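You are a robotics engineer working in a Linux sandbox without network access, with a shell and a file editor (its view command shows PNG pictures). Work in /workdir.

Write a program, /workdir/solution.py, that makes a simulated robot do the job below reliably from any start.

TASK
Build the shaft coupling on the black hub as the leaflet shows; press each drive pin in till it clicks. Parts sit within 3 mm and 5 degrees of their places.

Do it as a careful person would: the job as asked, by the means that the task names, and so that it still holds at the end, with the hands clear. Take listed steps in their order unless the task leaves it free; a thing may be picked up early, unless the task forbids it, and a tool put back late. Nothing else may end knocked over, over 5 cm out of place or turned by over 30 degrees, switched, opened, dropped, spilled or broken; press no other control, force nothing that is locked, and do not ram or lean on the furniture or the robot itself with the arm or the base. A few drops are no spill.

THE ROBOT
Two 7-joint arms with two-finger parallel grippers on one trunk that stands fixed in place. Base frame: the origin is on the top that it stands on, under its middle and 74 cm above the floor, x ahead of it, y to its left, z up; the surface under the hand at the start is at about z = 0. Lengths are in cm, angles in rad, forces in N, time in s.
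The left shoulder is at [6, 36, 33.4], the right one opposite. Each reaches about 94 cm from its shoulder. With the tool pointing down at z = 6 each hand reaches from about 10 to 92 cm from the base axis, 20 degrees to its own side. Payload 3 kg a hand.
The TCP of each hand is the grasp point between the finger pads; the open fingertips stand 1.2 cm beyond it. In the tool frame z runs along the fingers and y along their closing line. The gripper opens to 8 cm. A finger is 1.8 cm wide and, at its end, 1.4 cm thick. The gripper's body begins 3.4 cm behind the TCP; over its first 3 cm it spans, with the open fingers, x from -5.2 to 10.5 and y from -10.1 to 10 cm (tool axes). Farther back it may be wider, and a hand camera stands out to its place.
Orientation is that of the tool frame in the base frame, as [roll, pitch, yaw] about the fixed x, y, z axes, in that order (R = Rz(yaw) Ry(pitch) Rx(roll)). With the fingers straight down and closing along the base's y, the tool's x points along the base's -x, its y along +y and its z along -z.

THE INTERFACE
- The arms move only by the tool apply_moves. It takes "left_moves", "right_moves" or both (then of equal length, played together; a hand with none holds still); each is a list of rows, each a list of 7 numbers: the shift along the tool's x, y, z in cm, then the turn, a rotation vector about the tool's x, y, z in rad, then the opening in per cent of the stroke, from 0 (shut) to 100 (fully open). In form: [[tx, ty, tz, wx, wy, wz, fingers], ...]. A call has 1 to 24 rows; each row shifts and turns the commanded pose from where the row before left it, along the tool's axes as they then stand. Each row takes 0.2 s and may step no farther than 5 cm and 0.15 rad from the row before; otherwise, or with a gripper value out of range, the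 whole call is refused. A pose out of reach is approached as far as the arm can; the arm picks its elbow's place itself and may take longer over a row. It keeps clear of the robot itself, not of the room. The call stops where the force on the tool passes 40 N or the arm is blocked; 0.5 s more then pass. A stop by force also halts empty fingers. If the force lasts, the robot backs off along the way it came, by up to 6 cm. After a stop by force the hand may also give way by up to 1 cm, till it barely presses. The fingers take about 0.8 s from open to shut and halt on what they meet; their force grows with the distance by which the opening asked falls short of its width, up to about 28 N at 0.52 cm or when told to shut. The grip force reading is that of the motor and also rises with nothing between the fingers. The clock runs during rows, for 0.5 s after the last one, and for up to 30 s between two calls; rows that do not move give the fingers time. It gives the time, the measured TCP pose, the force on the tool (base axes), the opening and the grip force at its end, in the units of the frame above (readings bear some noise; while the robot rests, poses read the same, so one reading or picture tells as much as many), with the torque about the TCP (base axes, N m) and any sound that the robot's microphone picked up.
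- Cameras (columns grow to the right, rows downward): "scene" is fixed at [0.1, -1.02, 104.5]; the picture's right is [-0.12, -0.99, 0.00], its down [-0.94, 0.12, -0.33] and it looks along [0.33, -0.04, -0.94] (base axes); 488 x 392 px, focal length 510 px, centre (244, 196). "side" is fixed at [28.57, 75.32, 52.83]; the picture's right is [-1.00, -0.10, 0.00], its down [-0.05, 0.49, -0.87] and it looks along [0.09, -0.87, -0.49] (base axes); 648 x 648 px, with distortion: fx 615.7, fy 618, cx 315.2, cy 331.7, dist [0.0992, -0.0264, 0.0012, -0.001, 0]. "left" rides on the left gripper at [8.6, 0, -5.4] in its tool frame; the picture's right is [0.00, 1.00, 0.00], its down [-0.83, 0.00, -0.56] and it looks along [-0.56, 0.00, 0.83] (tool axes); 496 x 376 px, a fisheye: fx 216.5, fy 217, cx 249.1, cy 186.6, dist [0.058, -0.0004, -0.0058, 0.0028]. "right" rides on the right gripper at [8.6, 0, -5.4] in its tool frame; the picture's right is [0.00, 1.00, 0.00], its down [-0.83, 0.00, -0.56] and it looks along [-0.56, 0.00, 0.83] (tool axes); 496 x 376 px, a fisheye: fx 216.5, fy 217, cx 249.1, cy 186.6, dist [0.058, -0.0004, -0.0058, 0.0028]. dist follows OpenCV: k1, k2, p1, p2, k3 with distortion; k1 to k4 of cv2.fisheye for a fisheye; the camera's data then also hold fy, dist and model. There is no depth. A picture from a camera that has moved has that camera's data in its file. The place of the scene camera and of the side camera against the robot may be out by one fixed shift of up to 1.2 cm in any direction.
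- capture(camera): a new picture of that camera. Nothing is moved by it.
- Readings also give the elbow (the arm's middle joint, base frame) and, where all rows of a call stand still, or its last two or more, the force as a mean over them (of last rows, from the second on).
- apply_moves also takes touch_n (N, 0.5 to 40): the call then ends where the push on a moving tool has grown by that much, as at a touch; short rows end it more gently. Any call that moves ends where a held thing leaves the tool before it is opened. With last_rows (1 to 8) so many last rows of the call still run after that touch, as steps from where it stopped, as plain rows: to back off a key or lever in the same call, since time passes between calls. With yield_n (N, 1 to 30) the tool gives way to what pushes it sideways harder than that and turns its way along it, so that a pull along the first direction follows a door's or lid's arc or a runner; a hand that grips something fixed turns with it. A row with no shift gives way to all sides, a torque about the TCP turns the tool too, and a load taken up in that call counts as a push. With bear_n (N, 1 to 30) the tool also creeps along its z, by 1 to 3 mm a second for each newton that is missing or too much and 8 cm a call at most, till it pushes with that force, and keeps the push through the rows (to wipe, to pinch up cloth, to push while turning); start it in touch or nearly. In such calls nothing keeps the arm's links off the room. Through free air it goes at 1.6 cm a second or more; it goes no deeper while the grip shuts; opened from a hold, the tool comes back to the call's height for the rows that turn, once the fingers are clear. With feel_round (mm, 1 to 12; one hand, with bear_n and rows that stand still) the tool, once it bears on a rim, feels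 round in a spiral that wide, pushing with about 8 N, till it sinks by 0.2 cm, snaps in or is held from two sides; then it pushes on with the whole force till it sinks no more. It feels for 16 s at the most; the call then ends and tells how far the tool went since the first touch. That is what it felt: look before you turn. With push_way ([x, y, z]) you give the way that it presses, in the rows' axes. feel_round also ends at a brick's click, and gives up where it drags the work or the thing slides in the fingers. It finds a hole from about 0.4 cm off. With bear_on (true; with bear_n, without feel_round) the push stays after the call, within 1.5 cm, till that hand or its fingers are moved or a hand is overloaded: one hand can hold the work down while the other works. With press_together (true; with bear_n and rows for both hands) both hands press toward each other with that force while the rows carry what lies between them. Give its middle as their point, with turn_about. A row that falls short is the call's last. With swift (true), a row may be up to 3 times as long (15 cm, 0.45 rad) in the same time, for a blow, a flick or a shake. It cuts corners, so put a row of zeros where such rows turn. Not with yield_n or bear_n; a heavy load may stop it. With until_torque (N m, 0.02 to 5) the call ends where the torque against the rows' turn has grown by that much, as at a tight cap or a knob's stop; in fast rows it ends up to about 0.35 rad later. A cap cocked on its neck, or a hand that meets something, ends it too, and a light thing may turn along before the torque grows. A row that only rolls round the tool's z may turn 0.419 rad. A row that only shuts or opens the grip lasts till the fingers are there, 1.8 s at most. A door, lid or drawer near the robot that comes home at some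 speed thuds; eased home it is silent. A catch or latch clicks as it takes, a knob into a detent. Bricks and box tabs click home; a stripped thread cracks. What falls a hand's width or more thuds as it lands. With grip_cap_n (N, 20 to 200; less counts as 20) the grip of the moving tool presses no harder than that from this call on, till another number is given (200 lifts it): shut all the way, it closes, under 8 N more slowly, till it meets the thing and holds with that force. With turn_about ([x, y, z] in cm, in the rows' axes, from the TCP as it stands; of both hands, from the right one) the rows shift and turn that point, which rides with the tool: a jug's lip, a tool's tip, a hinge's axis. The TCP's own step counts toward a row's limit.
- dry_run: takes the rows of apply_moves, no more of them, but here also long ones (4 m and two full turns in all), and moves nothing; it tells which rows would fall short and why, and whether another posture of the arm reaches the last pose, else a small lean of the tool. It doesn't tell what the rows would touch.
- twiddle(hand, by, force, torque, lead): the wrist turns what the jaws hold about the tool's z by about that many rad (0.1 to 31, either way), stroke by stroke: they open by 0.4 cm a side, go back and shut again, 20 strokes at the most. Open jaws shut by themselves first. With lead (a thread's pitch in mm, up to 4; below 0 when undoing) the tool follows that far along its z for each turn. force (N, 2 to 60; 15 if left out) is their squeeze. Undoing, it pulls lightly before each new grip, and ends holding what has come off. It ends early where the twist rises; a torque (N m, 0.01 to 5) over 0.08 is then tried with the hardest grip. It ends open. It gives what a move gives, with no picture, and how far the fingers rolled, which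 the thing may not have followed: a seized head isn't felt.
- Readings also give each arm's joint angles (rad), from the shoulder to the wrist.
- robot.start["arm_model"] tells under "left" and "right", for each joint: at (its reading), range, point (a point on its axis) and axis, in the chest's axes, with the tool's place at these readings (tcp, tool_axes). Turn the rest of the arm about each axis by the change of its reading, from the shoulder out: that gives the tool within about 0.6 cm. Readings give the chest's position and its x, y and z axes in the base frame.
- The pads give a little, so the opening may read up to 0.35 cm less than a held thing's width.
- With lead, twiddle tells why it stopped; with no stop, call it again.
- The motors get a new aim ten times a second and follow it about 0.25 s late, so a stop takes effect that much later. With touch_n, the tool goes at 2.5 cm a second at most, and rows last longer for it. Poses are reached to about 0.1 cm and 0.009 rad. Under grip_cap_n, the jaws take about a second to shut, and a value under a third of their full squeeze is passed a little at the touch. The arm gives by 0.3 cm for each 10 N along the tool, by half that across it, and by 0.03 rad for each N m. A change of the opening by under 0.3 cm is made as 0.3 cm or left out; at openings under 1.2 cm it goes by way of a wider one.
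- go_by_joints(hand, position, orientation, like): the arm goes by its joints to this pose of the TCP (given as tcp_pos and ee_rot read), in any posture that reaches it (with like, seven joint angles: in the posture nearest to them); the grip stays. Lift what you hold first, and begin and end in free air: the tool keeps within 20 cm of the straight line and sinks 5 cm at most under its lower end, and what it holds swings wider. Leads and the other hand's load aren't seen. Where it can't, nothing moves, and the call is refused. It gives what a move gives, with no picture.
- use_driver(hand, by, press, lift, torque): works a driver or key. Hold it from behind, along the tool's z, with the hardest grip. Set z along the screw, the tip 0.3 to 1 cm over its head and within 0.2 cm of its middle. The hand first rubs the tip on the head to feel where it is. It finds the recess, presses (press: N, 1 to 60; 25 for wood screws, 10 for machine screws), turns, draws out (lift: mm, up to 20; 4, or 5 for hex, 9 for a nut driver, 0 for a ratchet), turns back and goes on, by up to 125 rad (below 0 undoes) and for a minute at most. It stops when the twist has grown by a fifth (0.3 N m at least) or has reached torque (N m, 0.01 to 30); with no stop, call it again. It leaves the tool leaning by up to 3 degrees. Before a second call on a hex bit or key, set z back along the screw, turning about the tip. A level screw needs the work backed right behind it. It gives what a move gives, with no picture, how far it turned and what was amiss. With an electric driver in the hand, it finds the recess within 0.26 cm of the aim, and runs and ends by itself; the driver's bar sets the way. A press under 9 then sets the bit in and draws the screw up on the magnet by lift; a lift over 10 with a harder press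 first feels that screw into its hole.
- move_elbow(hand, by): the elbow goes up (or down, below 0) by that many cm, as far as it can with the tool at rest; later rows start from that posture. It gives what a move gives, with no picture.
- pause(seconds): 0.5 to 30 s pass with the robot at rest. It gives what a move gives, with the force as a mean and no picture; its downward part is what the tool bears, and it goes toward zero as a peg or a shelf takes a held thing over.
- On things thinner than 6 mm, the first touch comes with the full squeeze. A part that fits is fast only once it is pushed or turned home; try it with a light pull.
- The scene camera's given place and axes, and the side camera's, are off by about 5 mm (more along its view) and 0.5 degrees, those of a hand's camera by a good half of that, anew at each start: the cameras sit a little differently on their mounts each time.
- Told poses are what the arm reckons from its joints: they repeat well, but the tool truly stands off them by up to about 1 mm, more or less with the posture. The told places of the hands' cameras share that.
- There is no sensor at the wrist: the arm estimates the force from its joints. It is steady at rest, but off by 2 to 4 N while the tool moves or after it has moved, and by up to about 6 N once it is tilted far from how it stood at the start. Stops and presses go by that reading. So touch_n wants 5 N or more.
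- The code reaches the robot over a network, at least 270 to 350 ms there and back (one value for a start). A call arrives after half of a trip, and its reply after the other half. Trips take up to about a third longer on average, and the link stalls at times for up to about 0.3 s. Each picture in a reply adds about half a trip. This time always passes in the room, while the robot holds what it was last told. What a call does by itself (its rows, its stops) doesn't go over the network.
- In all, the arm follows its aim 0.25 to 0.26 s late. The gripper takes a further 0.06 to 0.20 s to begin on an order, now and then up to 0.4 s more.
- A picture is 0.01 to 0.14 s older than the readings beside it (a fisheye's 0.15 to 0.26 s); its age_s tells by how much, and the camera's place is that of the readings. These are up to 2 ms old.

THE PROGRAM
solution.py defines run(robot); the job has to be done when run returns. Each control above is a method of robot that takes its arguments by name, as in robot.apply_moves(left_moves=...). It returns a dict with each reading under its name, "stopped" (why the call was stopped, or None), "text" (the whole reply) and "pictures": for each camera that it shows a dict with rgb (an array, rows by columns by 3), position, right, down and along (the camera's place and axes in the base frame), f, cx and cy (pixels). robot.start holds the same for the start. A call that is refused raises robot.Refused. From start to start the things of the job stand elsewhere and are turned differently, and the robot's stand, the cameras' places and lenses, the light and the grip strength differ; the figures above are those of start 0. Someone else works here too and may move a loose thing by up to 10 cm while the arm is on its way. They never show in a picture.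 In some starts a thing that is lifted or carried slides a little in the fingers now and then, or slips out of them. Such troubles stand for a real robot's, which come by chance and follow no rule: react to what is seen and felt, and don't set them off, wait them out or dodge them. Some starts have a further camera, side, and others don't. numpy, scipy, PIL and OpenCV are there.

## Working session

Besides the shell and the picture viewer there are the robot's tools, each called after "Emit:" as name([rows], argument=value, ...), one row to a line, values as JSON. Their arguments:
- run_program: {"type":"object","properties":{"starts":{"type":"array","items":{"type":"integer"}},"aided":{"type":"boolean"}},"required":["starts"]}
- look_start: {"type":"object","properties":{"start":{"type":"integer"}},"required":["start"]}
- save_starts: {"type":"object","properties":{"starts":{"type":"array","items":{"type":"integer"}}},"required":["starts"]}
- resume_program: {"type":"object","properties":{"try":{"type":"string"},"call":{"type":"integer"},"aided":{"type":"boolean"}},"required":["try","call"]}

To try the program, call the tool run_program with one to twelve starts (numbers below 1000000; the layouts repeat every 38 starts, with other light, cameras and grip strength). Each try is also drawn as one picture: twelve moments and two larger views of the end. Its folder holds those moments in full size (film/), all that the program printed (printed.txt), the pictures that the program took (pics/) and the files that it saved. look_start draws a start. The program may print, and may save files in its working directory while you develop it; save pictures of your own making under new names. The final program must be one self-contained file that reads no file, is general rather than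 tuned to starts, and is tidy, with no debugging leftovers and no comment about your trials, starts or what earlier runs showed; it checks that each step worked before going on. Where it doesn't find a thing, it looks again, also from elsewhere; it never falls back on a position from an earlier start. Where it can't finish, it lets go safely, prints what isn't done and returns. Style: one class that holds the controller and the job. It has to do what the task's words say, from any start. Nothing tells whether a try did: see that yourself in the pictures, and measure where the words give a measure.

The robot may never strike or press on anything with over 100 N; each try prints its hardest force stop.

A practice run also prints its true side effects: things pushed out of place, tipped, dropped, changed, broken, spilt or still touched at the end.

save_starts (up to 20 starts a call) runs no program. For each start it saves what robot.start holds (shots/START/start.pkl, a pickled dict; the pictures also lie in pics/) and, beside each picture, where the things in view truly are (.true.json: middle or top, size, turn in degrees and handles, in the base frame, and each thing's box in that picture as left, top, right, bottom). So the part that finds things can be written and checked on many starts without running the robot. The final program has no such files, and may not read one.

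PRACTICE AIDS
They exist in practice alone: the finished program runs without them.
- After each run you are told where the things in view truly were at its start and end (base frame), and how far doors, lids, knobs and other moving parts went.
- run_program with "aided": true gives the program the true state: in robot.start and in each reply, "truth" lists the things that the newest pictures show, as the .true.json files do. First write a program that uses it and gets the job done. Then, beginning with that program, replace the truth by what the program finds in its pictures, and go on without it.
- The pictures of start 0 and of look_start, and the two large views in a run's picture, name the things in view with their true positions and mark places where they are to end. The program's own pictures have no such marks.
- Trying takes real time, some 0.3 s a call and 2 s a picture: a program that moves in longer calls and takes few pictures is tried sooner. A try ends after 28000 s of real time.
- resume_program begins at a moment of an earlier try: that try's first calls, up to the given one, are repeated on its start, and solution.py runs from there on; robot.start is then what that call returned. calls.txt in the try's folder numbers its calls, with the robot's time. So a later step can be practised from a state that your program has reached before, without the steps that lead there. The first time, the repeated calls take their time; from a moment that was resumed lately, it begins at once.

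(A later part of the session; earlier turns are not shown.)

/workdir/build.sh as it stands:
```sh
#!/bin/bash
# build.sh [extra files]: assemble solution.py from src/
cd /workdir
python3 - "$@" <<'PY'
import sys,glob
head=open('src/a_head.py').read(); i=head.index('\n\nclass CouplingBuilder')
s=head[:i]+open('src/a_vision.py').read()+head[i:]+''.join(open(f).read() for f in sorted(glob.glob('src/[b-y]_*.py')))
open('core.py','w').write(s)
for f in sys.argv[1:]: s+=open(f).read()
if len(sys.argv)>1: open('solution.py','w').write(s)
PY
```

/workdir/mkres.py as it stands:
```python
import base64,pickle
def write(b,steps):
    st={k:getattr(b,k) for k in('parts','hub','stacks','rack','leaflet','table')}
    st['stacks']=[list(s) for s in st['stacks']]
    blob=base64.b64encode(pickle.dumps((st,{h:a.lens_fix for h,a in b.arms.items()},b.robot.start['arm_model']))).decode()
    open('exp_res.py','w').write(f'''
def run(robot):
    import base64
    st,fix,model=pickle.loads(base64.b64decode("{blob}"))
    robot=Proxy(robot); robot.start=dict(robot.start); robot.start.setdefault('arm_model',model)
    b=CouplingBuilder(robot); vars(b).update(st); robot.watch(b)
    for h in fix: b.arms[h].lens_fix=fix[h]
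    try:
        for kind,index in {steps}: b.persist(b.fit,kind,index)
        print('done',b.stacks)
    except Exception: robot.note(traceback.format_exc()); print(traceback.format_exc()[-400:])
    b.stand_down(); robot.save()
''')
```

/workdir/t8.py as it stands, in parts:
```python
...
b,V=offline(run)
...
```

View /workdir/runs/030_start135/film.png

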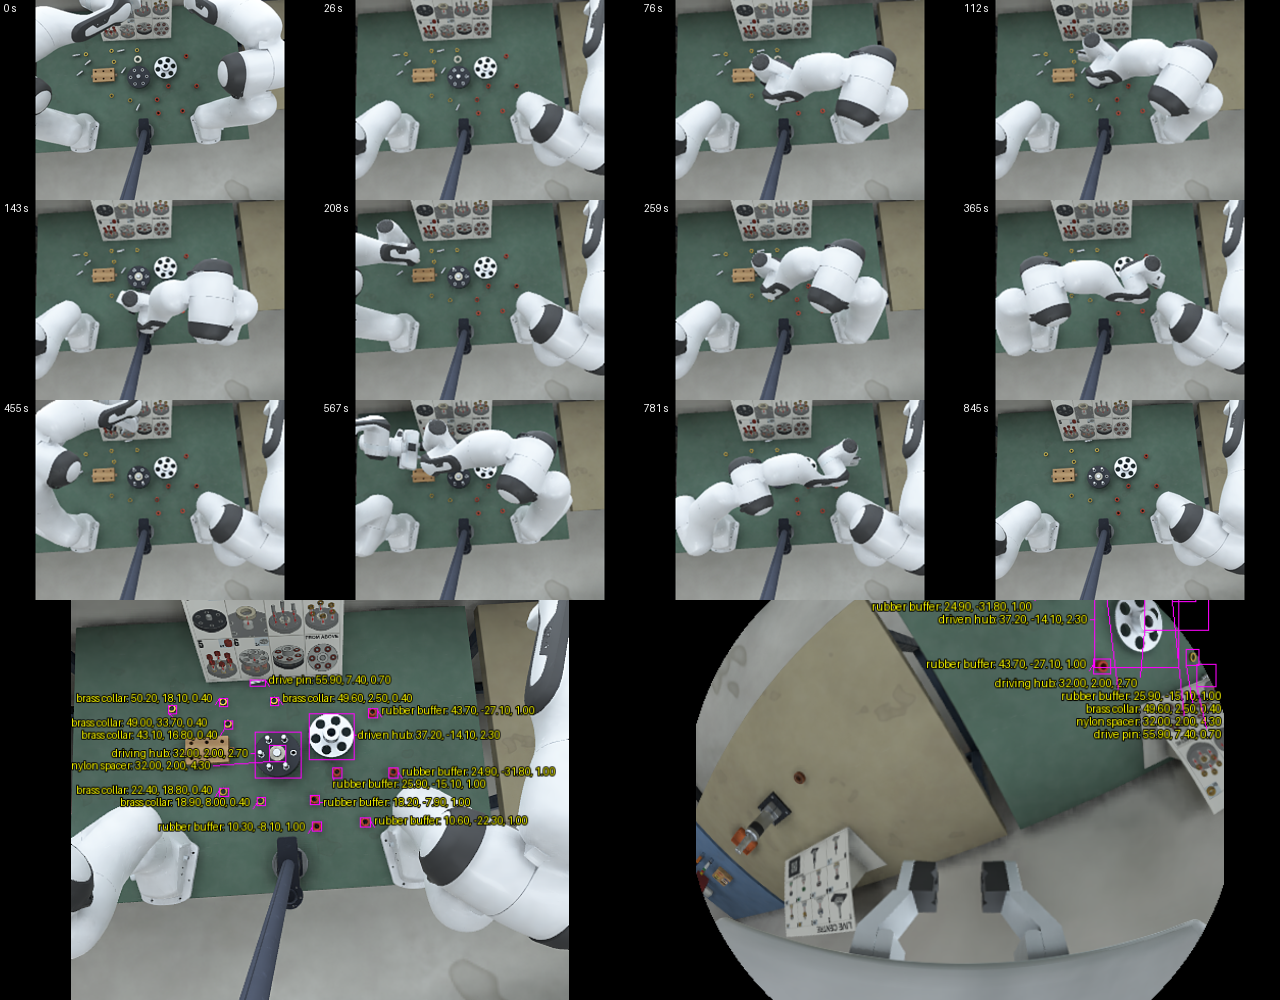

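```bash
cd /workdir && sed -n '478,484p' runs/028_start135/calls.txt; ls runs/028_start135/pics | sort -n | awk -F_ '$1>330 && $1<500' | grep png | tr '\n' ' '
```

```text
478 1006.1 s go_by_joints
479 1006.6 s capture
480 1009.0 s go_by_joints
481 1009.4 s capture
482 1013.8 s go_by_joints
483 1014.0 s capture
484 1016.1 s go_by_joints
331_right.png 335_left.png 337_left.png 339_left.png 341_left.png 344_right.png 354_left.png 367_left.png 371_left.png 373_left.png 376_right.png 378_right.png 381_right.png 384_right.png 386_right.png 388_right.png 391_right.png 393_right.png 395_right.png 398_left.png 400_left.png 403_left.png 405_left.png 408_left.png 410_left.png 413_left.png 415_left.png 417_left.png 419_left.png 421_left.png 424_right.png 427_left.png 431_right.png 433_right.png 436_left.png 438_left.png 441_right.png 443_right.png 445_right.png 450_left.png 452_left.png 455_right.png 457_right.png 460_left.png 462_left.png 465_left.png 472_left.png 480_right.png 482_right.png 484_right.png 486_right.png 489_left.png 491_left.png 493_left.png 496_left.png 499_right.png 
```

Emit:
resume_program(try="028_start135", call=484, aided=true)

```text
start 135: the program ran to its end; ended at 1229 s after 83 calls; force stops 0; side effects: none; picture: runs/031_start135/film.png
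truly, at the start (base frame, cm): driving hub middle [32.0, 2.0, 2.7], turned -90.0 degrees; brass collar middle [22.4, 18.8, 0.4], turned 125.0 degrees; rubber buffer middle [18.2, -7.9, 1.0], turned 141.0 degrees; brass collar middle [18.9, 8.0, 0.4], turned -177.0 degrees; rubber buffer middle [10.6, -22.3, 1.0], turned -91.0 degrees; brass collar middle [50.2, 18.1, 0.4], turned 144.0 degrees; rubber buffer middle [10.3, -8.1, 1.0], turned 93.0 degrees; brass collar middle [49.0, 33.7, 0.4], turned 148.0 degrees; rubber buffer middle [43.7, -27.1, 1.0], turned -66.0 degrees; brass collar middle [43.1, 16.8, 0.4], turned 67.0 degrees; rubber buffer middle [25.9, -15.1, 1.0], turned 9.0 degrees; brass collar middle [49.6, 2.5, 0.4], turned 26.0 degrees; rubber buffer middle [24.9, -31.8, 1.0], turned 104.0 degrees; nylon spacer middle [43.8, 2.3, 0.5], turned -95.0 degrees; driven hub middle [37.2, -14.1, 2.3], turned -81.0 degrees; drive pin middle [49.9, 12.3, 0.7], turned -79.0 degrees
truly, at the end (base frame, cm): driving hub middle [32.0, 2.0, 2.7], turned -90.0 degrees; brass collar middle [22.4, 18.8, 0.4], turned 125.0 degrees; rubber buffer middle [18.2, -7.9, 1.0], turned 141.0 degrees; brass collar middle [18.9, 8.0, 0.4], turned -177.0 degrees; rubber buffer middle [10.6, -22.3, 1.0], turned -91.0 degrees; brass collar middle [50.2, 18.1, 0.4], turned 144.0 degrees; rubber buffer middle [10.3, -8.1, 1.0], turned 93.0 degrees; brass collar middle [49.0, 33.7, 0.4], turned 148.0 degrees; rubber buffer middle [43.7, -27.1, 1.0], turned -66.0 degrees; brass collar middle [43.1, 16.8, 0.4], turned 67.0 degrees; rubber buffer middle [25.9, -15.1, 1.0], turned 9.0 degrees; brass collar middle [49.6, 2.5, 0.4], turned 26.0 degrees; rubber buffer middle [24.9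, -31.8, 1.0], turned 104.0 degrees; nylon spacer middle [32.0, 2.0, 4.3], turned -140.0 degrees; driven hub middle [35.9, -18.0, 2.3], turned -180.0 degrees; drive pin middle [55.9, 7.4, 0.7], turned -172.0 degrees
Trouble: the left arm does not get to [ 42. -15.  18.]
done [['pin'], ['pin'], ['pin'], ['pin'], ['pin'], ['pin'], ['spacer']]
```

```bash
cd /workdir && cut -c1-200 runs/031_start135/out.txt | sed -e 's#persist/fit/##' | head -120
```

```text
1 1017.6 search/sweep/look_at/park/travel/follow l [38.0, 57.97, 44.03] F [0.5, -1.7, 1.9] w 6.04 0.0 [-0.6 -0.5 -0.   2.3 -0.   1.4 -0.1] 
2 1021.2 search/sweep/look_at/travel/follow r [49.33, -12.9, 30.87] F [1.3, 2.3, -1.4] w 2.89 0.1 [ 0.6  0.2 -0.1  1.8  0.1  1.6  0.2] 
3 search/sweep/look_at/look right PIC
4 1028.2 fetch/pick/look_at/travel/follow r [50.98, 16.71, 15.49] F [0.4, 0.3, -3.1] w 2.89 0.1 [ 0.5  0.7  0.5  1.6 -0.4  0.9 -3.2] 
5 1029.3 fetch/pick/look_at/travel/follow r [51.07, 16.66, 9.47] F [0.0, 0.9, -2.0] w 2.89 0.1 [ 0.5  0.8  0.4  1.6 -0.4  0.8 -3.2] 
6 fetch/pick/look_at/look right PIC
7 1031.7 persist/clear_hands/withdraw/move r [50.97, 16.67, 10.46] F [0.8, 0.9, -3.8] w 8.0 0.2 
8 1034.0 fetch/set_aside/pick/look_at/travel/follow r [50.96, 16.63, 24.47] F [1.0, -0.5, -1.7] w 8.0 0.1 [ 0.4  0.6  0.5  1.6 -0.3  1.1 -3.3] 
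9 1038.2 fetch/set_aside/pick/look_at/travel/follow r [42.37, 8.39, 22.13] F [-0.7, -1.1, -4.5] w 8.0 0.0 [ 2.3  0.5 -1.3  2.4 -0.1  0.3 -2. ] 
10 1040.0 fetch/set_aside/pick/look_at/travel/follow r [46.8, 8.45, 8.81] F [0.4, -0.1, -2.7] w 8.0 0.0 [ 1.8  0.8 -0.9  2.3 -0.1  0.  -1.9] 
11 fetch/set_aside/pick/look_at/look right PIC
12 1042.0 persist/clear_hands/withdraw/move r [45.57, 8.38, 10.48] F [0.9, 0.0, -4.5] w 8.0 0.0 
13 1044.6 fetch/set_aside/pick/look_at/park/travel/follow r [43.59, 8.31, 16.16] F [-0.7, -0.8, -4.7] w 8.0 0.0 [ 2.   0.6 -1.1  2.4 -0.1  0.2 -1.9] 
14 1049.8 fetch/set_aside/pick/look_at/park/travel/follow r [37.96, -58.07, 43.99] F [0.4, 0.5, -2.6] w 8.0 0.0 [-0.6 -0.5 -0.   2.3 -0.   1.4 -0.1] 
15 1052.7 fetch/set_aside/pick/look_at/travel/follow l [51.43, 16.69, 15.49] F [0.2, -1.3, 0.6] w 6.04 0.1 [ 0.2  0.1  0.2  2.4 -0.   0.6 -1.5] 
16 1053.9 fetch/set_aside/pick/look_at/travel/follow l [51.5, 16.78, 9.48] F [-0.3, -1.9, 0.9] w 6.04 0.1 [ 0.3  0.3  0.1  2.4 -0.   0.4 -1.5] 
17 fetch/set_aside/pick/look_at/look left PIC
18 1056.2 fetch/set_aside/pick/set_fingers/move l [51.5, 16.78, 9.47] F [-0.3, -1.8, 0.8] w 2.92 0.1 
19 1058.8 fetch/set_aside/pick/travel/follow l [51.58, 23.15, 12.89] F [0.8, -1.9, 2.2] w 2.92 0.0 [ 0.2  0.2  0.1  2.5 -0.   0.5 -0.3] 
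20 1060.1 fetch/set_aside/pick/travel/follow l [51.48, 23.16, 6.83] F [0.6, -1.4, 1.2] w 2.92 0.0 [ 0.2  0.3  0.   2.5 -0.   0.4 -0.3] 
21 fetch/set_aside/pick/look left PIC
     m pin 1 [53.28 22.03] 5.727 rise 0.0 fit 0.55 
     m pin 2 [53.44 21.9 ] 5.709 rise 0.08 fit 0.98 
22 1063.9 fetch/set_aside/pick/grip/lower/move l [51.52, 23.12, 1.96] F [0.2, -1.9, 0.8] w 2.92 0.0 
23 1065.1 fetch/set_aside/pick/grip/lower/move l [51.49, 23.14, 1.44] F [0.3, -0.6, 1.2] w 2.92 0.1 
24 1066.7 fetch/set_aside/pick/grip/close_on/set_fingers/move l [51.49, 23.14, 1.45] F [0.4, -0.6, 1.3] w 1.29 38.1 
25 1068.3 fetch/set_aside/pick/withdraw/move l [51.51, 23.16, 10.57] F [0.3, -1.3, 0.4] w 1.29 37.6 
26 1073.3 fetch/set_aside/put_down/look_at/travel/follow l [16.77, -13.46, 12.18] F [0.7, -0.7, 0.5] w 1.29 37.6 [ 1.2  0.2  0.1  2.4 -0.1  0.5 -3. ] 
27 fetch/set_aside/put_down/look_at/look left PIC
28 1080.6 fetch/set_aside/put_down/travel/follow l [39.98, 18.06, 30.04] F [-1.3, -2.5, 0.3] w 1.29 38.5 [ 0.5 -0.5 -0.   2.6 -0.   1.   0.5] 
29 1085.4 fetch/set_aside/put_down/travel/follow l [20.03, -19.13, 7.38] F [0.1, -1.2, 0.9] w 1.29 38.2 [ 1.3  0.5  0.   2.1 -0.   0.5 -2.3] 
30 1088.2 fetch/set_aside/put_down/lower/move l [19.99, -19.1, 2.49] F [0.3, -1.4, 0.0] w 1.29 37.9 
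31 1090.7 fetch/set_aside/put_down/lower/move l [20.02, -19.09, 1.46] F [0.1, -1.9, 1.6] w 1.29 38.1 stopped in row 7 (left hand): the force on the tool changed by as much as was asked; th
32 1092.3 fetch/set_aside/put_down/release/set_fingers/move l [20.02, -19.08, 1.45] F [0.1, -1.8, 1.1] w 2.38 0.2 
33 1094.2 fetch/set_aside/put_down/withdraw/move l [20.01, -19.04, 10.5] F [0.4, -1.6, 1.5] w 2.38 0.1 
34 1100.4 persist/clear_hands/back_out/move l [23.44, -12.81, 13.8] F [-0.1, -3.2, 1.3] w 2.38 0.1 
35 1108.3 fetch/pick/look_at/travel/follow l [39.98, 18.02, 29.99] F [-0.4, -0.8, 1.0] w 2.38 0.0 [ 0.5 -0.5 -0.   2.6 -0.   1.   0.5] 
36 1110.8 fetch/pick/look_at/travel/follow l [23.25, -19.43, 9.41] F [0.4, -1.0, 1.4] w 2.38 0.0 [ 1.3  0.5 -0.   2.1  0.   0.6  1. ] 
37 fetch/pick/look_at/look left PIC
38 1112.9 fetch/pick/set_fingers/move l [23.33, -19.4, 9.46] F [0.6, -1.0, 1.3] w 2.89 0.0 
39 1114.0 fetch/pick/travel/follow l [17.51, -17.64, 6.9] F [0.3, -0.5, 0.5] w 2.89 0.1 [ 1.3  0.5  0.1  2.2 -0.1  0.5  0.9] 
40 fetch/pick/look left PIC
     m pin 1 [ 17.78 -17.75] 2.623 rise 0.0 fit 0.97 
     m pin 2 [ 17.91 -17.88] 2.629 rise -0.01 fit 0.84 
41 1117.8 fetch/pick/grip/lower/move l [17.53, -17.74, 1.96] F [0.0, -1.3, 1.0] w 2.89 0.0 
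42 1119.0 fetch/pick/grip/lower/move l [17.5, -17.66, 1.38] F [0.9, -0.9, 1.1] w 2.89 0.1 
43 1120.6 fetch/pick/grip/close_on/set_fingers/move l [17.51, -17.67, 1.4] F [0.8, -1.1, 1.3] w 1.29 37.7 
44 1122.3 fetch/pick/withdraw/move l [17.52, -17.6, 10.52] F [1.0, -0.9, 0.5] w 1.29 38.2 
TROUBLE the left arm does not get to [ 42. -15.  18.]
45 1129.8 persist/clear_hands/back_out/move l [21.41, -11.56, 13.93] F [0.0, -0.9, 0.5] w 1.29 37.5 
46 1133.6 persist/clear_hands/put_down/look_at/travel/follow l [39.98, 17.9, 30.01] F [0.0, -1.7, 0.7] w 1.29 38.0 [ 0.5 -0.5 -0.   2.6 -0.   1.   0.5] 
47 1139.3 persist/clear_hands/put_down/look_at/travel/follow l [16.79, -13.55, 12.15] F [0.8, -1.1, 1.3] w 1.29 38.0 [ 1.2  0.2  0.1  2.4 -0.1  0.5 -3. ] 
48 persist/clear_hands/put_down/look_at/look left PIC
49 1146.4 persist/clear_hands/put_down/travel/follow l [40.02, 17.92, 29.99] F [-0.1, -1.9, 1.4] w 1.29 37.5 [ 0.5 -0.5 -0.   2.6 -0.   1.   0.5] 
50 1149.0 persist/clear_hands/put_down/travel/follow l [18.21, -17.71, 7.38] F [0.6, -1.3, 1.4] w 1.29 38.3 [ 1.3  0.4  0.   2.2 -0.   0.5 -0.7] 
51 1151.8 persist/clear_hands/put_down/lower/move l [18.2, -17.68, 2.57] F [0.7, -1.3, 0.7] w 1.29 38.5 
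52 1154.1 persist/clear_hands/put_down/lower/move l [18.21, -17.76, 1.57] F [0.2, 0.0, 5.2] w 1.29 38.1 
53 1156.1 persist/clear_hands/put_down/release/set_fingers/move l [18.21, -17.76, 1.56] F [0.4, -1.1, 1.5] w 2.38 0.1 
54 1157.9 persist/clear_hands/put_down/withdraw/move l [18.21, -17.7, 10.53] F [1.4, -1.2, 1.4] w 2.38 0.1 
55 1163.7 fetch/pick/look_at/travel/follow l [40.0, 17.93, 29.99] F [0.8, -2.3, 0.3] w 2.38 0.0 [ 0.6 -0.5 -0.1  2.6 -0.1  1.   0.5] 
56 1166.9 fetch/pick/look_at/travel/follow l [23.31, -19.42, 9.5] F [0.6, -1.6, 1.0] w 2.38 0.2 [ 1.3  0.5 -0.   2.1  0.   0.6  1. ] 
57 fetch/pick/look_at/look left PIC
58 1169.0 fetch/pick/set_fingers/move l [23.31, -19.41, 9.48] F [0.6, -1.5, 1.0] w 2.89 0.0 
59 1171.9 fetch/pick/travel/follow l [40.06, 18.04, 30.02] F [0.9, -0.9, 1.4] w 2.89 0.0 [ 0.6 -0.5 -0.1  2.6 -0.   1.   0.5] 
60 1174.6 fetch/pick/travel/follow l [18.13, -17.81, 6.93] F [0.5, -1.2, 0.5] w 2.89 0.1 [ 1.3  0.5  0.   2.2 -0.   0.5 -0.7] 
61 fetch/pick/look left PIC
     m pin 1 [ 17.99 -18.1 ] 1.052 rise 0.0 fit 1.01 
     m pin 2 [ 17.92 -18.21] 1.054 rise -0.05 fit 0.93 
62 1178.3 fetch/pick/grip/lower/move l [18.11, -17.85, 1.9] F [-0.3, -0.7, 1.3] w 2.89 0.0 
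63 1179.5 fetch/pick/grip/lower/move l [18.12, -17.83, 1.45] F [0.3, -3.0, 0.8] w 2.89 0.1 
64 1181.2 fetch/pick/grip/close_on/set_fingers/move l [18.12, -17.82, 1.46] F [0.2, -3.0, 1.0] w 1.29 38.0 
65 1183.6 fetch/pick/withdraw/move l [18.04, -17.88, 10.58] F [0.8, -1.2, 1.1] w 1.29 38.0 
66 1185.5 fetch/hand_over/travel/follow l [42.06, -15.05, 18.05] F [-0.2, -0.8, 1.1] w 1.29 38.0 [ 0.8  0.3  0.2  2.2  0.3  0.4 -0.8] 
67 1190.0 fetch/hand_over/travel/follow r [42.95, -24.18, 20.57] F [-1.1, -1.5, -2.8] w 8.0 0.2 [-1.3  0.1  1.2  2.6  1.2  1.3 -2.6] 
68 1194.0 fetch/hand_over/move r [42.24, -17.53, 18.15] F [-1.0, -1.9, -2.1] w 2.92 0.1 
69 1195.6 fetch/hand_over/close_on/set_fingers/move r [42.24, -17.55, 18.15] F [-1.5, -2.0, -1.9] w 1.29 38.1 
70 1197.3 fetch/hand_over/release/set_fingers/move l [42.02, -15.06, 18.01] F [-0.2, -0.7, 1.1] w 2.89 0.0 
71 1198.9 fetch/hand_over/move l [41.7, -11.93, 26.45] F [0.1, -1.0, 0.4] w 2.89 0.0 
72 1202.1 fetch/seat/look_at_hub/look_at/park/travel/follow l [37.97, 57.97, 43.95] F [1.0, -0.6, 1.2] w 2.89 0.1 [-0.6 -0.5 -0.   2.3 -0.   1.4 -0.1] 
   REFUSED fetch/seat/look_at_hub/look_at/travel/follow right [36.5 -0.7 13. ] [ 0.99  0.14 -0.13  2.51  0.04  0.5   1.35] it found no way there; nothing moved
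73 1206.3 fetch/seat/look_at_hub/look_at/travel/follow/follow r [36.97, -13.07, 10.26] F [1.8, -0.6, -2.6] w 1.29 37.9 [-0.1  0.2  0.6  2.6  0.6  0.8 -0.6] 
74 1210.1 fetch/seat/look_at_hub/look_at/travel/follow/follow r [36.52, -0.69, 13.05] F [0.3, -1.4, -4.1] w 1.29 38.0 [ 0.9  0.1 -0.1  2.5  0.   0.5  1.4] 
75 fetch/seat/look_at_hub/look_at/look right PIC
     m hub 1 [31.92  1.97] 0.525 rise -0.05 fit 0.68 ('err', [-0.08, -0.03])
76 1212.1 fetch/seat/travel/follow r [35.95, -0.39, 12.63] F [0.8, 0.3, -2.4] w 1.29 38.5 [ 0.8  0.1  0.1  2.5 -0.   0.5  1.4] 
77 1214.8 fetch/seat/thread/lower/move r [35.93, -0.36, 8.58] F [-0.9, 0.1, -1.0] w 1.29 38.0 
78 1217.8 fetch/seat/thread/lower/move r [36.06, -0.34, 7.88] F [2.7, -0.4, -1.3] w 1.29 38.2 stopped in row 11 (right hand): the force on the tool changed by as much as was asked; the com
SHORT pin False [0.11 0.02 1.23]
79 1222.8 fetch/seat/thread/move r [36.05, -0.31, 6.64] F [1.1, 1.1, -0.8] w 1.29 38.1 the right tool went since the first touch: [-0.01, 0.0, -0.5] heard: snap stopped in row 5 (right han
80 1224.5 fetch/seat/release/set_fingers/move r [36.05, -0.31, 6.63] F [0.1, 1.0, -1.5] w 1.99 0.0 
SHOWS pin 5 True 0.0 []
81 1225.7 fetch/seat/check_seat/withdraw/move r [36.04, -0.31, 10.49] F [-0.9, 0.9, -3.2] w 1.99 0.0 
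82 1229.1 stand_down/park/travel/follow r [38.0, -58.03, 44.02] F [0.7, 0.1, -2.8] w 1.99 0.1 [-0.6 -0.5 -0.   2.3 -0.   1.4 -0.1] 
WALL {'go_by_joints': 168.69513177871704, 'capture': 20.235280990600586, 'apply_moves': 133.8428030014038} 345.0737051963806 21.685719074 Fri Dec 25 16:03:28 2026
```

View /workdir/runs/031_start135/film.png

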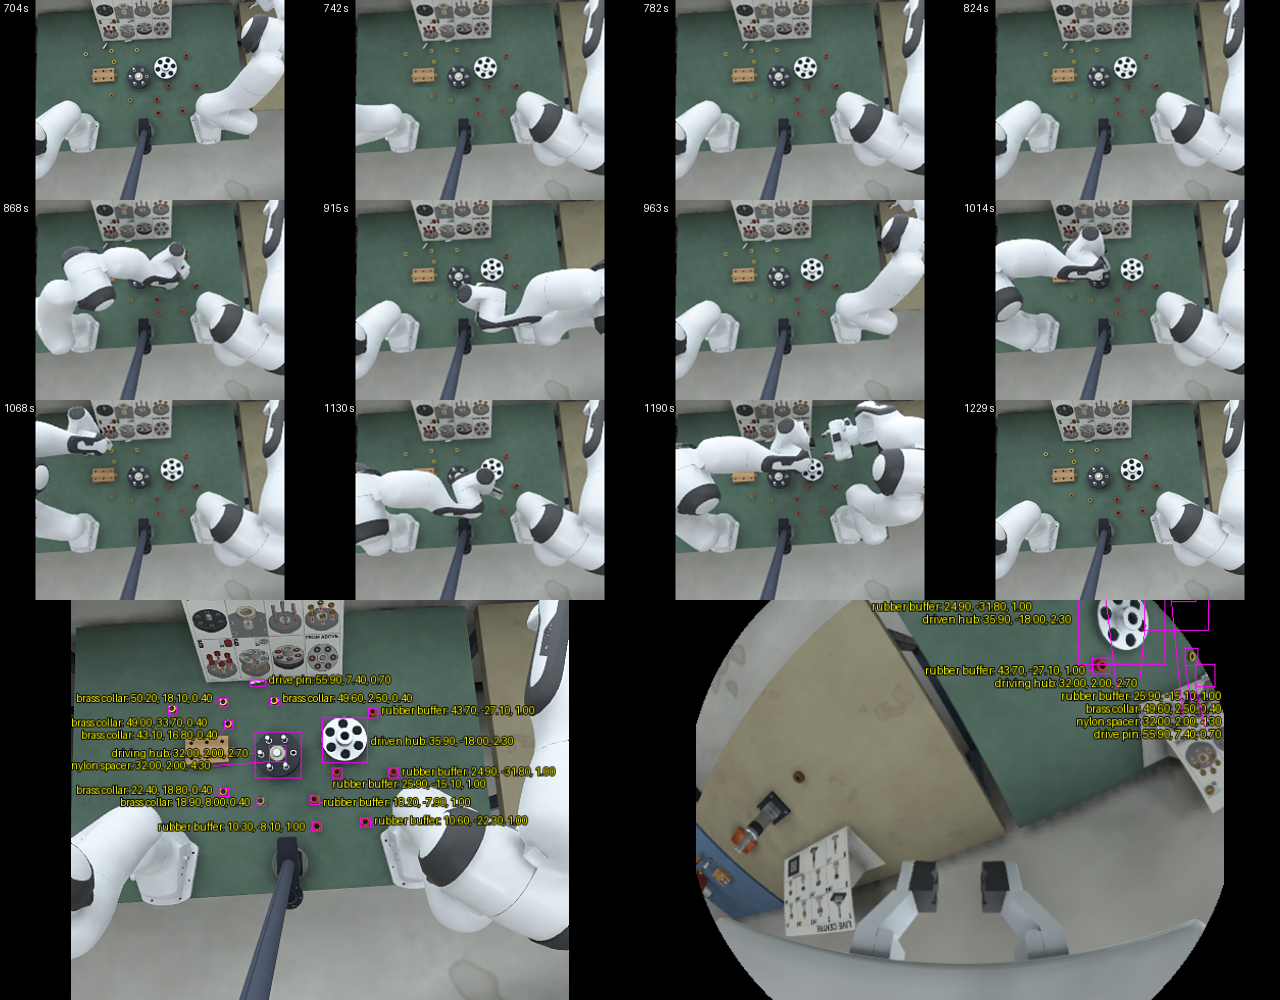

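```bash
cd /workdir && ls runs/028_start135/film; tail -3 runs/028_start135/calls.txt; python3 - <<'EOF'
import cv2,glob,numpy as np
fs=sorted(glob.glob('/workdir/runs/028_start135/film/*.png'))
ims=[]
for f in fs:
    im=cv2.imread(f); h,w=im.shape[:2]
    c=cv2.resize(im[int(.14*h):int(.5*h),int(.2*w):int(.65*w)],(440,282),interpolation=cv2.INTER_CUBIC); cv2.putText(c,f.split('/')[-1],(2,16),0,.5,(0,255,255),1); ims.append(c)
ims=ims[-12:]
cv2.imwrite('/workdir/v/b.png',np.vstack([np.hstack(ims[i:i+3]) for i in range(0,12,3)]))
EOF
grep -n "apply_moves" runs/028_start135/calls.txt | awk '{print $1,$2}' | cut -d: -f2 | awk '$1>230' | tr '\n' ';'
```

```text
00_0s.png
01_60s.png
02_127s.png
03_209s.png
04_329s.png
05_506s.png
06_819s.png
07_1016s.png
08_1256s.png
09_1549s.png
10_1909s.png
11_2283s.png
1103 2277.0 s apply_moves
1104 2278.4 s apply_moves
1105 2282.5 s go_by_joints
251 544.3;254 549.3;255 550.5;256 552.2;257 554.0;260 566.5;261 568.2;262 569.8;263 571.4;269 589.5;270 592.9;271 596.1;272 598.2;273 599.5;299 656.9;301 660.4;302 662.3;303 664.7;304 666.6;306 669.6;396 851.7;399 856.8;400 858.0;401 859.6;402 861.2;406 869.5;407 871.7;408 873.3;409 874.8;514 1086.0;517 1091.1;518 1092.3;519 1094.0;520 1095.5;524 1101.7;525 1104.0;526 1105.6;527 1107.1;622 1296.5;625 1301.6;626 1302.8;627 1304.5;628 1305.9;632 1313.1;633 1315.5;634 1317.2;635 1318.7;720 1489.5;723 1494.8;724 1496.0;725 1497.9;726 1499.4;730 1508.3;731 1510.6;732 1512.2;733 1513.7;828 1712.0;831 1717.1;832 1718.4;833 1720.5;834 1722.0;838 1730.7;839 1732.8;840 1734.5;841 1735.9;871 1805.8;972 2009.3;975 2014.5;976 2015.7;977 2017.8;978 2019.4;982 2029.6;983 2032.1;984 2033.8;985 2035.2;1091 2255.1;1094 2260.5;1095 2261.8;1096 2263.7;1097 2265.9;1101 2272.8;1102 2274.9;1103 2277.0;1104 2278.4;
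```

View /workdir/v/b.png

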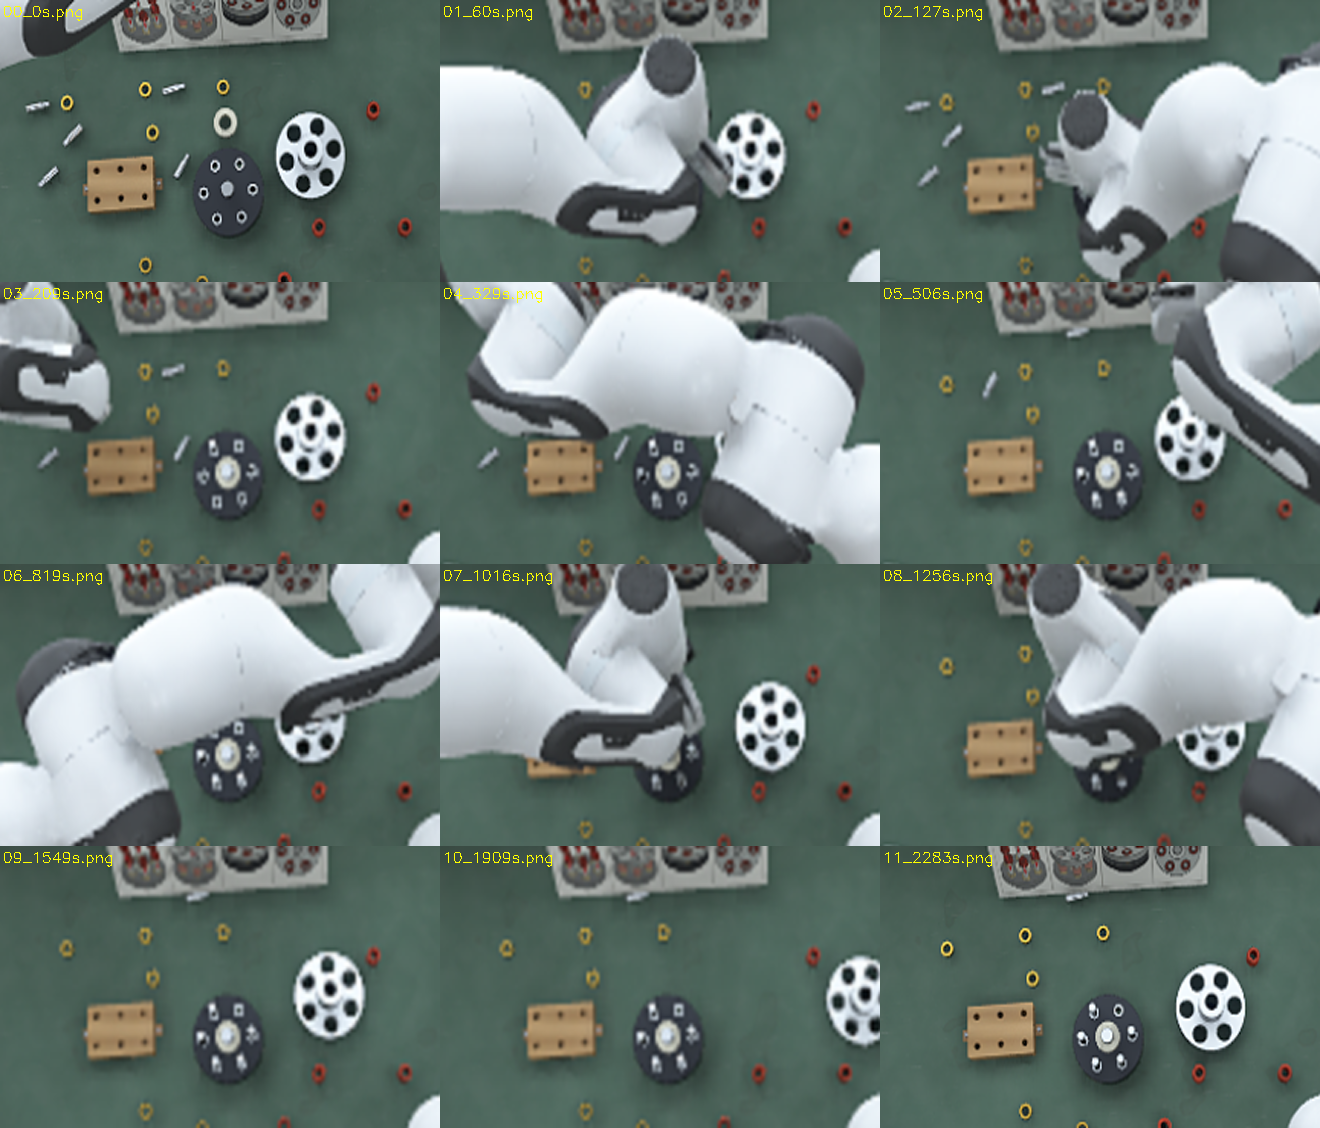

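```bash
cd /workdir && python3 -c "
from t8 import *
import mkres
b.stacks=[['pin']]*4+[[]]*2+[['spacer']]
mkres.write(b,'STEPS[5:7]')" && ./build.sh proxy.py exp_res.py
```

```text
(no output)
```

Emit:
resume_program(try="028_start135", call=327, aided=true)

```text
start 135: the program ran to its end; ended at 1233 s after 231 calls; force stops 1, the hardest at 40 N; side effects: none; picture: runs/032_start135/film.png
truly, at the start (base frame, cm): driving hub middle [32.0, 2.0, 2.7], turned -90.0 degrees; brass collar middle [22.4, 18.8, 0.4], turned 125.0 degrees; rubber buffer middle [18.2, -7.9, 1.0], turned 141.0 degrees; brass collar middle [18.9, 8.0, 0.4], turned -177.0 degrees; rubber buffer middle [10.6, -22.3, 1.0], turned -91.0 degrees; brass collar middle [50.2, 18.1, 0.4], turned 144.0 degrees; rubber buffer middle [10.3, -8.1, 1.0], turned 93.0 degrees; brass collar middle [49.0, 33.7, 0.4], turned 148.0 degrees; rubber buffer middle [43.7, -27.1, 1.0], turned -66.0 degrees; brass collar middle [43.1, 16.8, 0.4], turned 67.0 degrees; rubber buffer middle [25.9, -15.1, 1.0], turned 9.0 degrees; brass collar middle [49.6, 2.5, 0.4], turned 26.0 degrees; rubber buffer middle [24.9, -31.8, 1.0], turned 104.0 degrees; nylon spacer middle [43.8, 2.3, 0.5], turned -95.0 degrees; driven hub middle [37.2, -14.1, 2.3], turned -81.0 degrees; drive pin middle [49.9, 12.3, 0.7], turned -79.0 degrees
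truly, at the end (base frame, cm): driving hub middle [32.0, 2.0, 2.7], turned -90.0 degrees; brass collar middle [22.4, 18.8, 0.4], turned 125.0 degrees; rubber buffer middle [18.2, -7.9, 1.0], turned 141.0 degrees; brass collar middle [18.9, 8.0, 0.4], turned -177.0 degrees; rubber buffer middle [10.6, -22.3, 1.0], turned -91.0 degrees; brass collar middle [50.2, 18.1, 0.4], turned 144.0 degrees; rubber buffer middle [10.3, -8.1, 1.0], turned 93.0 degrees; brass collar middle [49.0, 33.7, 0.4], turned 148.0 degrees; rubber buffer middle [43.7, -27.1, 1.0], turned -66.0 degrees; brass collar middle [43.1, 16.8, 0.4], turned 67.0 degrees; rubber buffer middle [25.9, -15.1, 1.0], turned 9.0 degrees; brass collar middle [49.6, 2.5, 0.4], turned 26.0 degrees; rubber buffer middle [24.9, -31.8, 1.0], turned 104.0 degrees; nylon spacer middle [32.0, 2.0, 4.3], turned -140.0 degrees; driven hub middle [37.2, -14.1, 2.3], turned -81.0 degrees; drive pin middle [36.1, -0.3, 4.6], turned 116.0 degrees
Trouble: the pin does not go home
Trouble: the left arm does not get to [ 42. -15.  18.]
Trouble: the pin slipped out of the left hand
done [['pin'], ['pin'], ['pin'], ['pin'], ['pin'], ['pin'], ['spacer']]
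```

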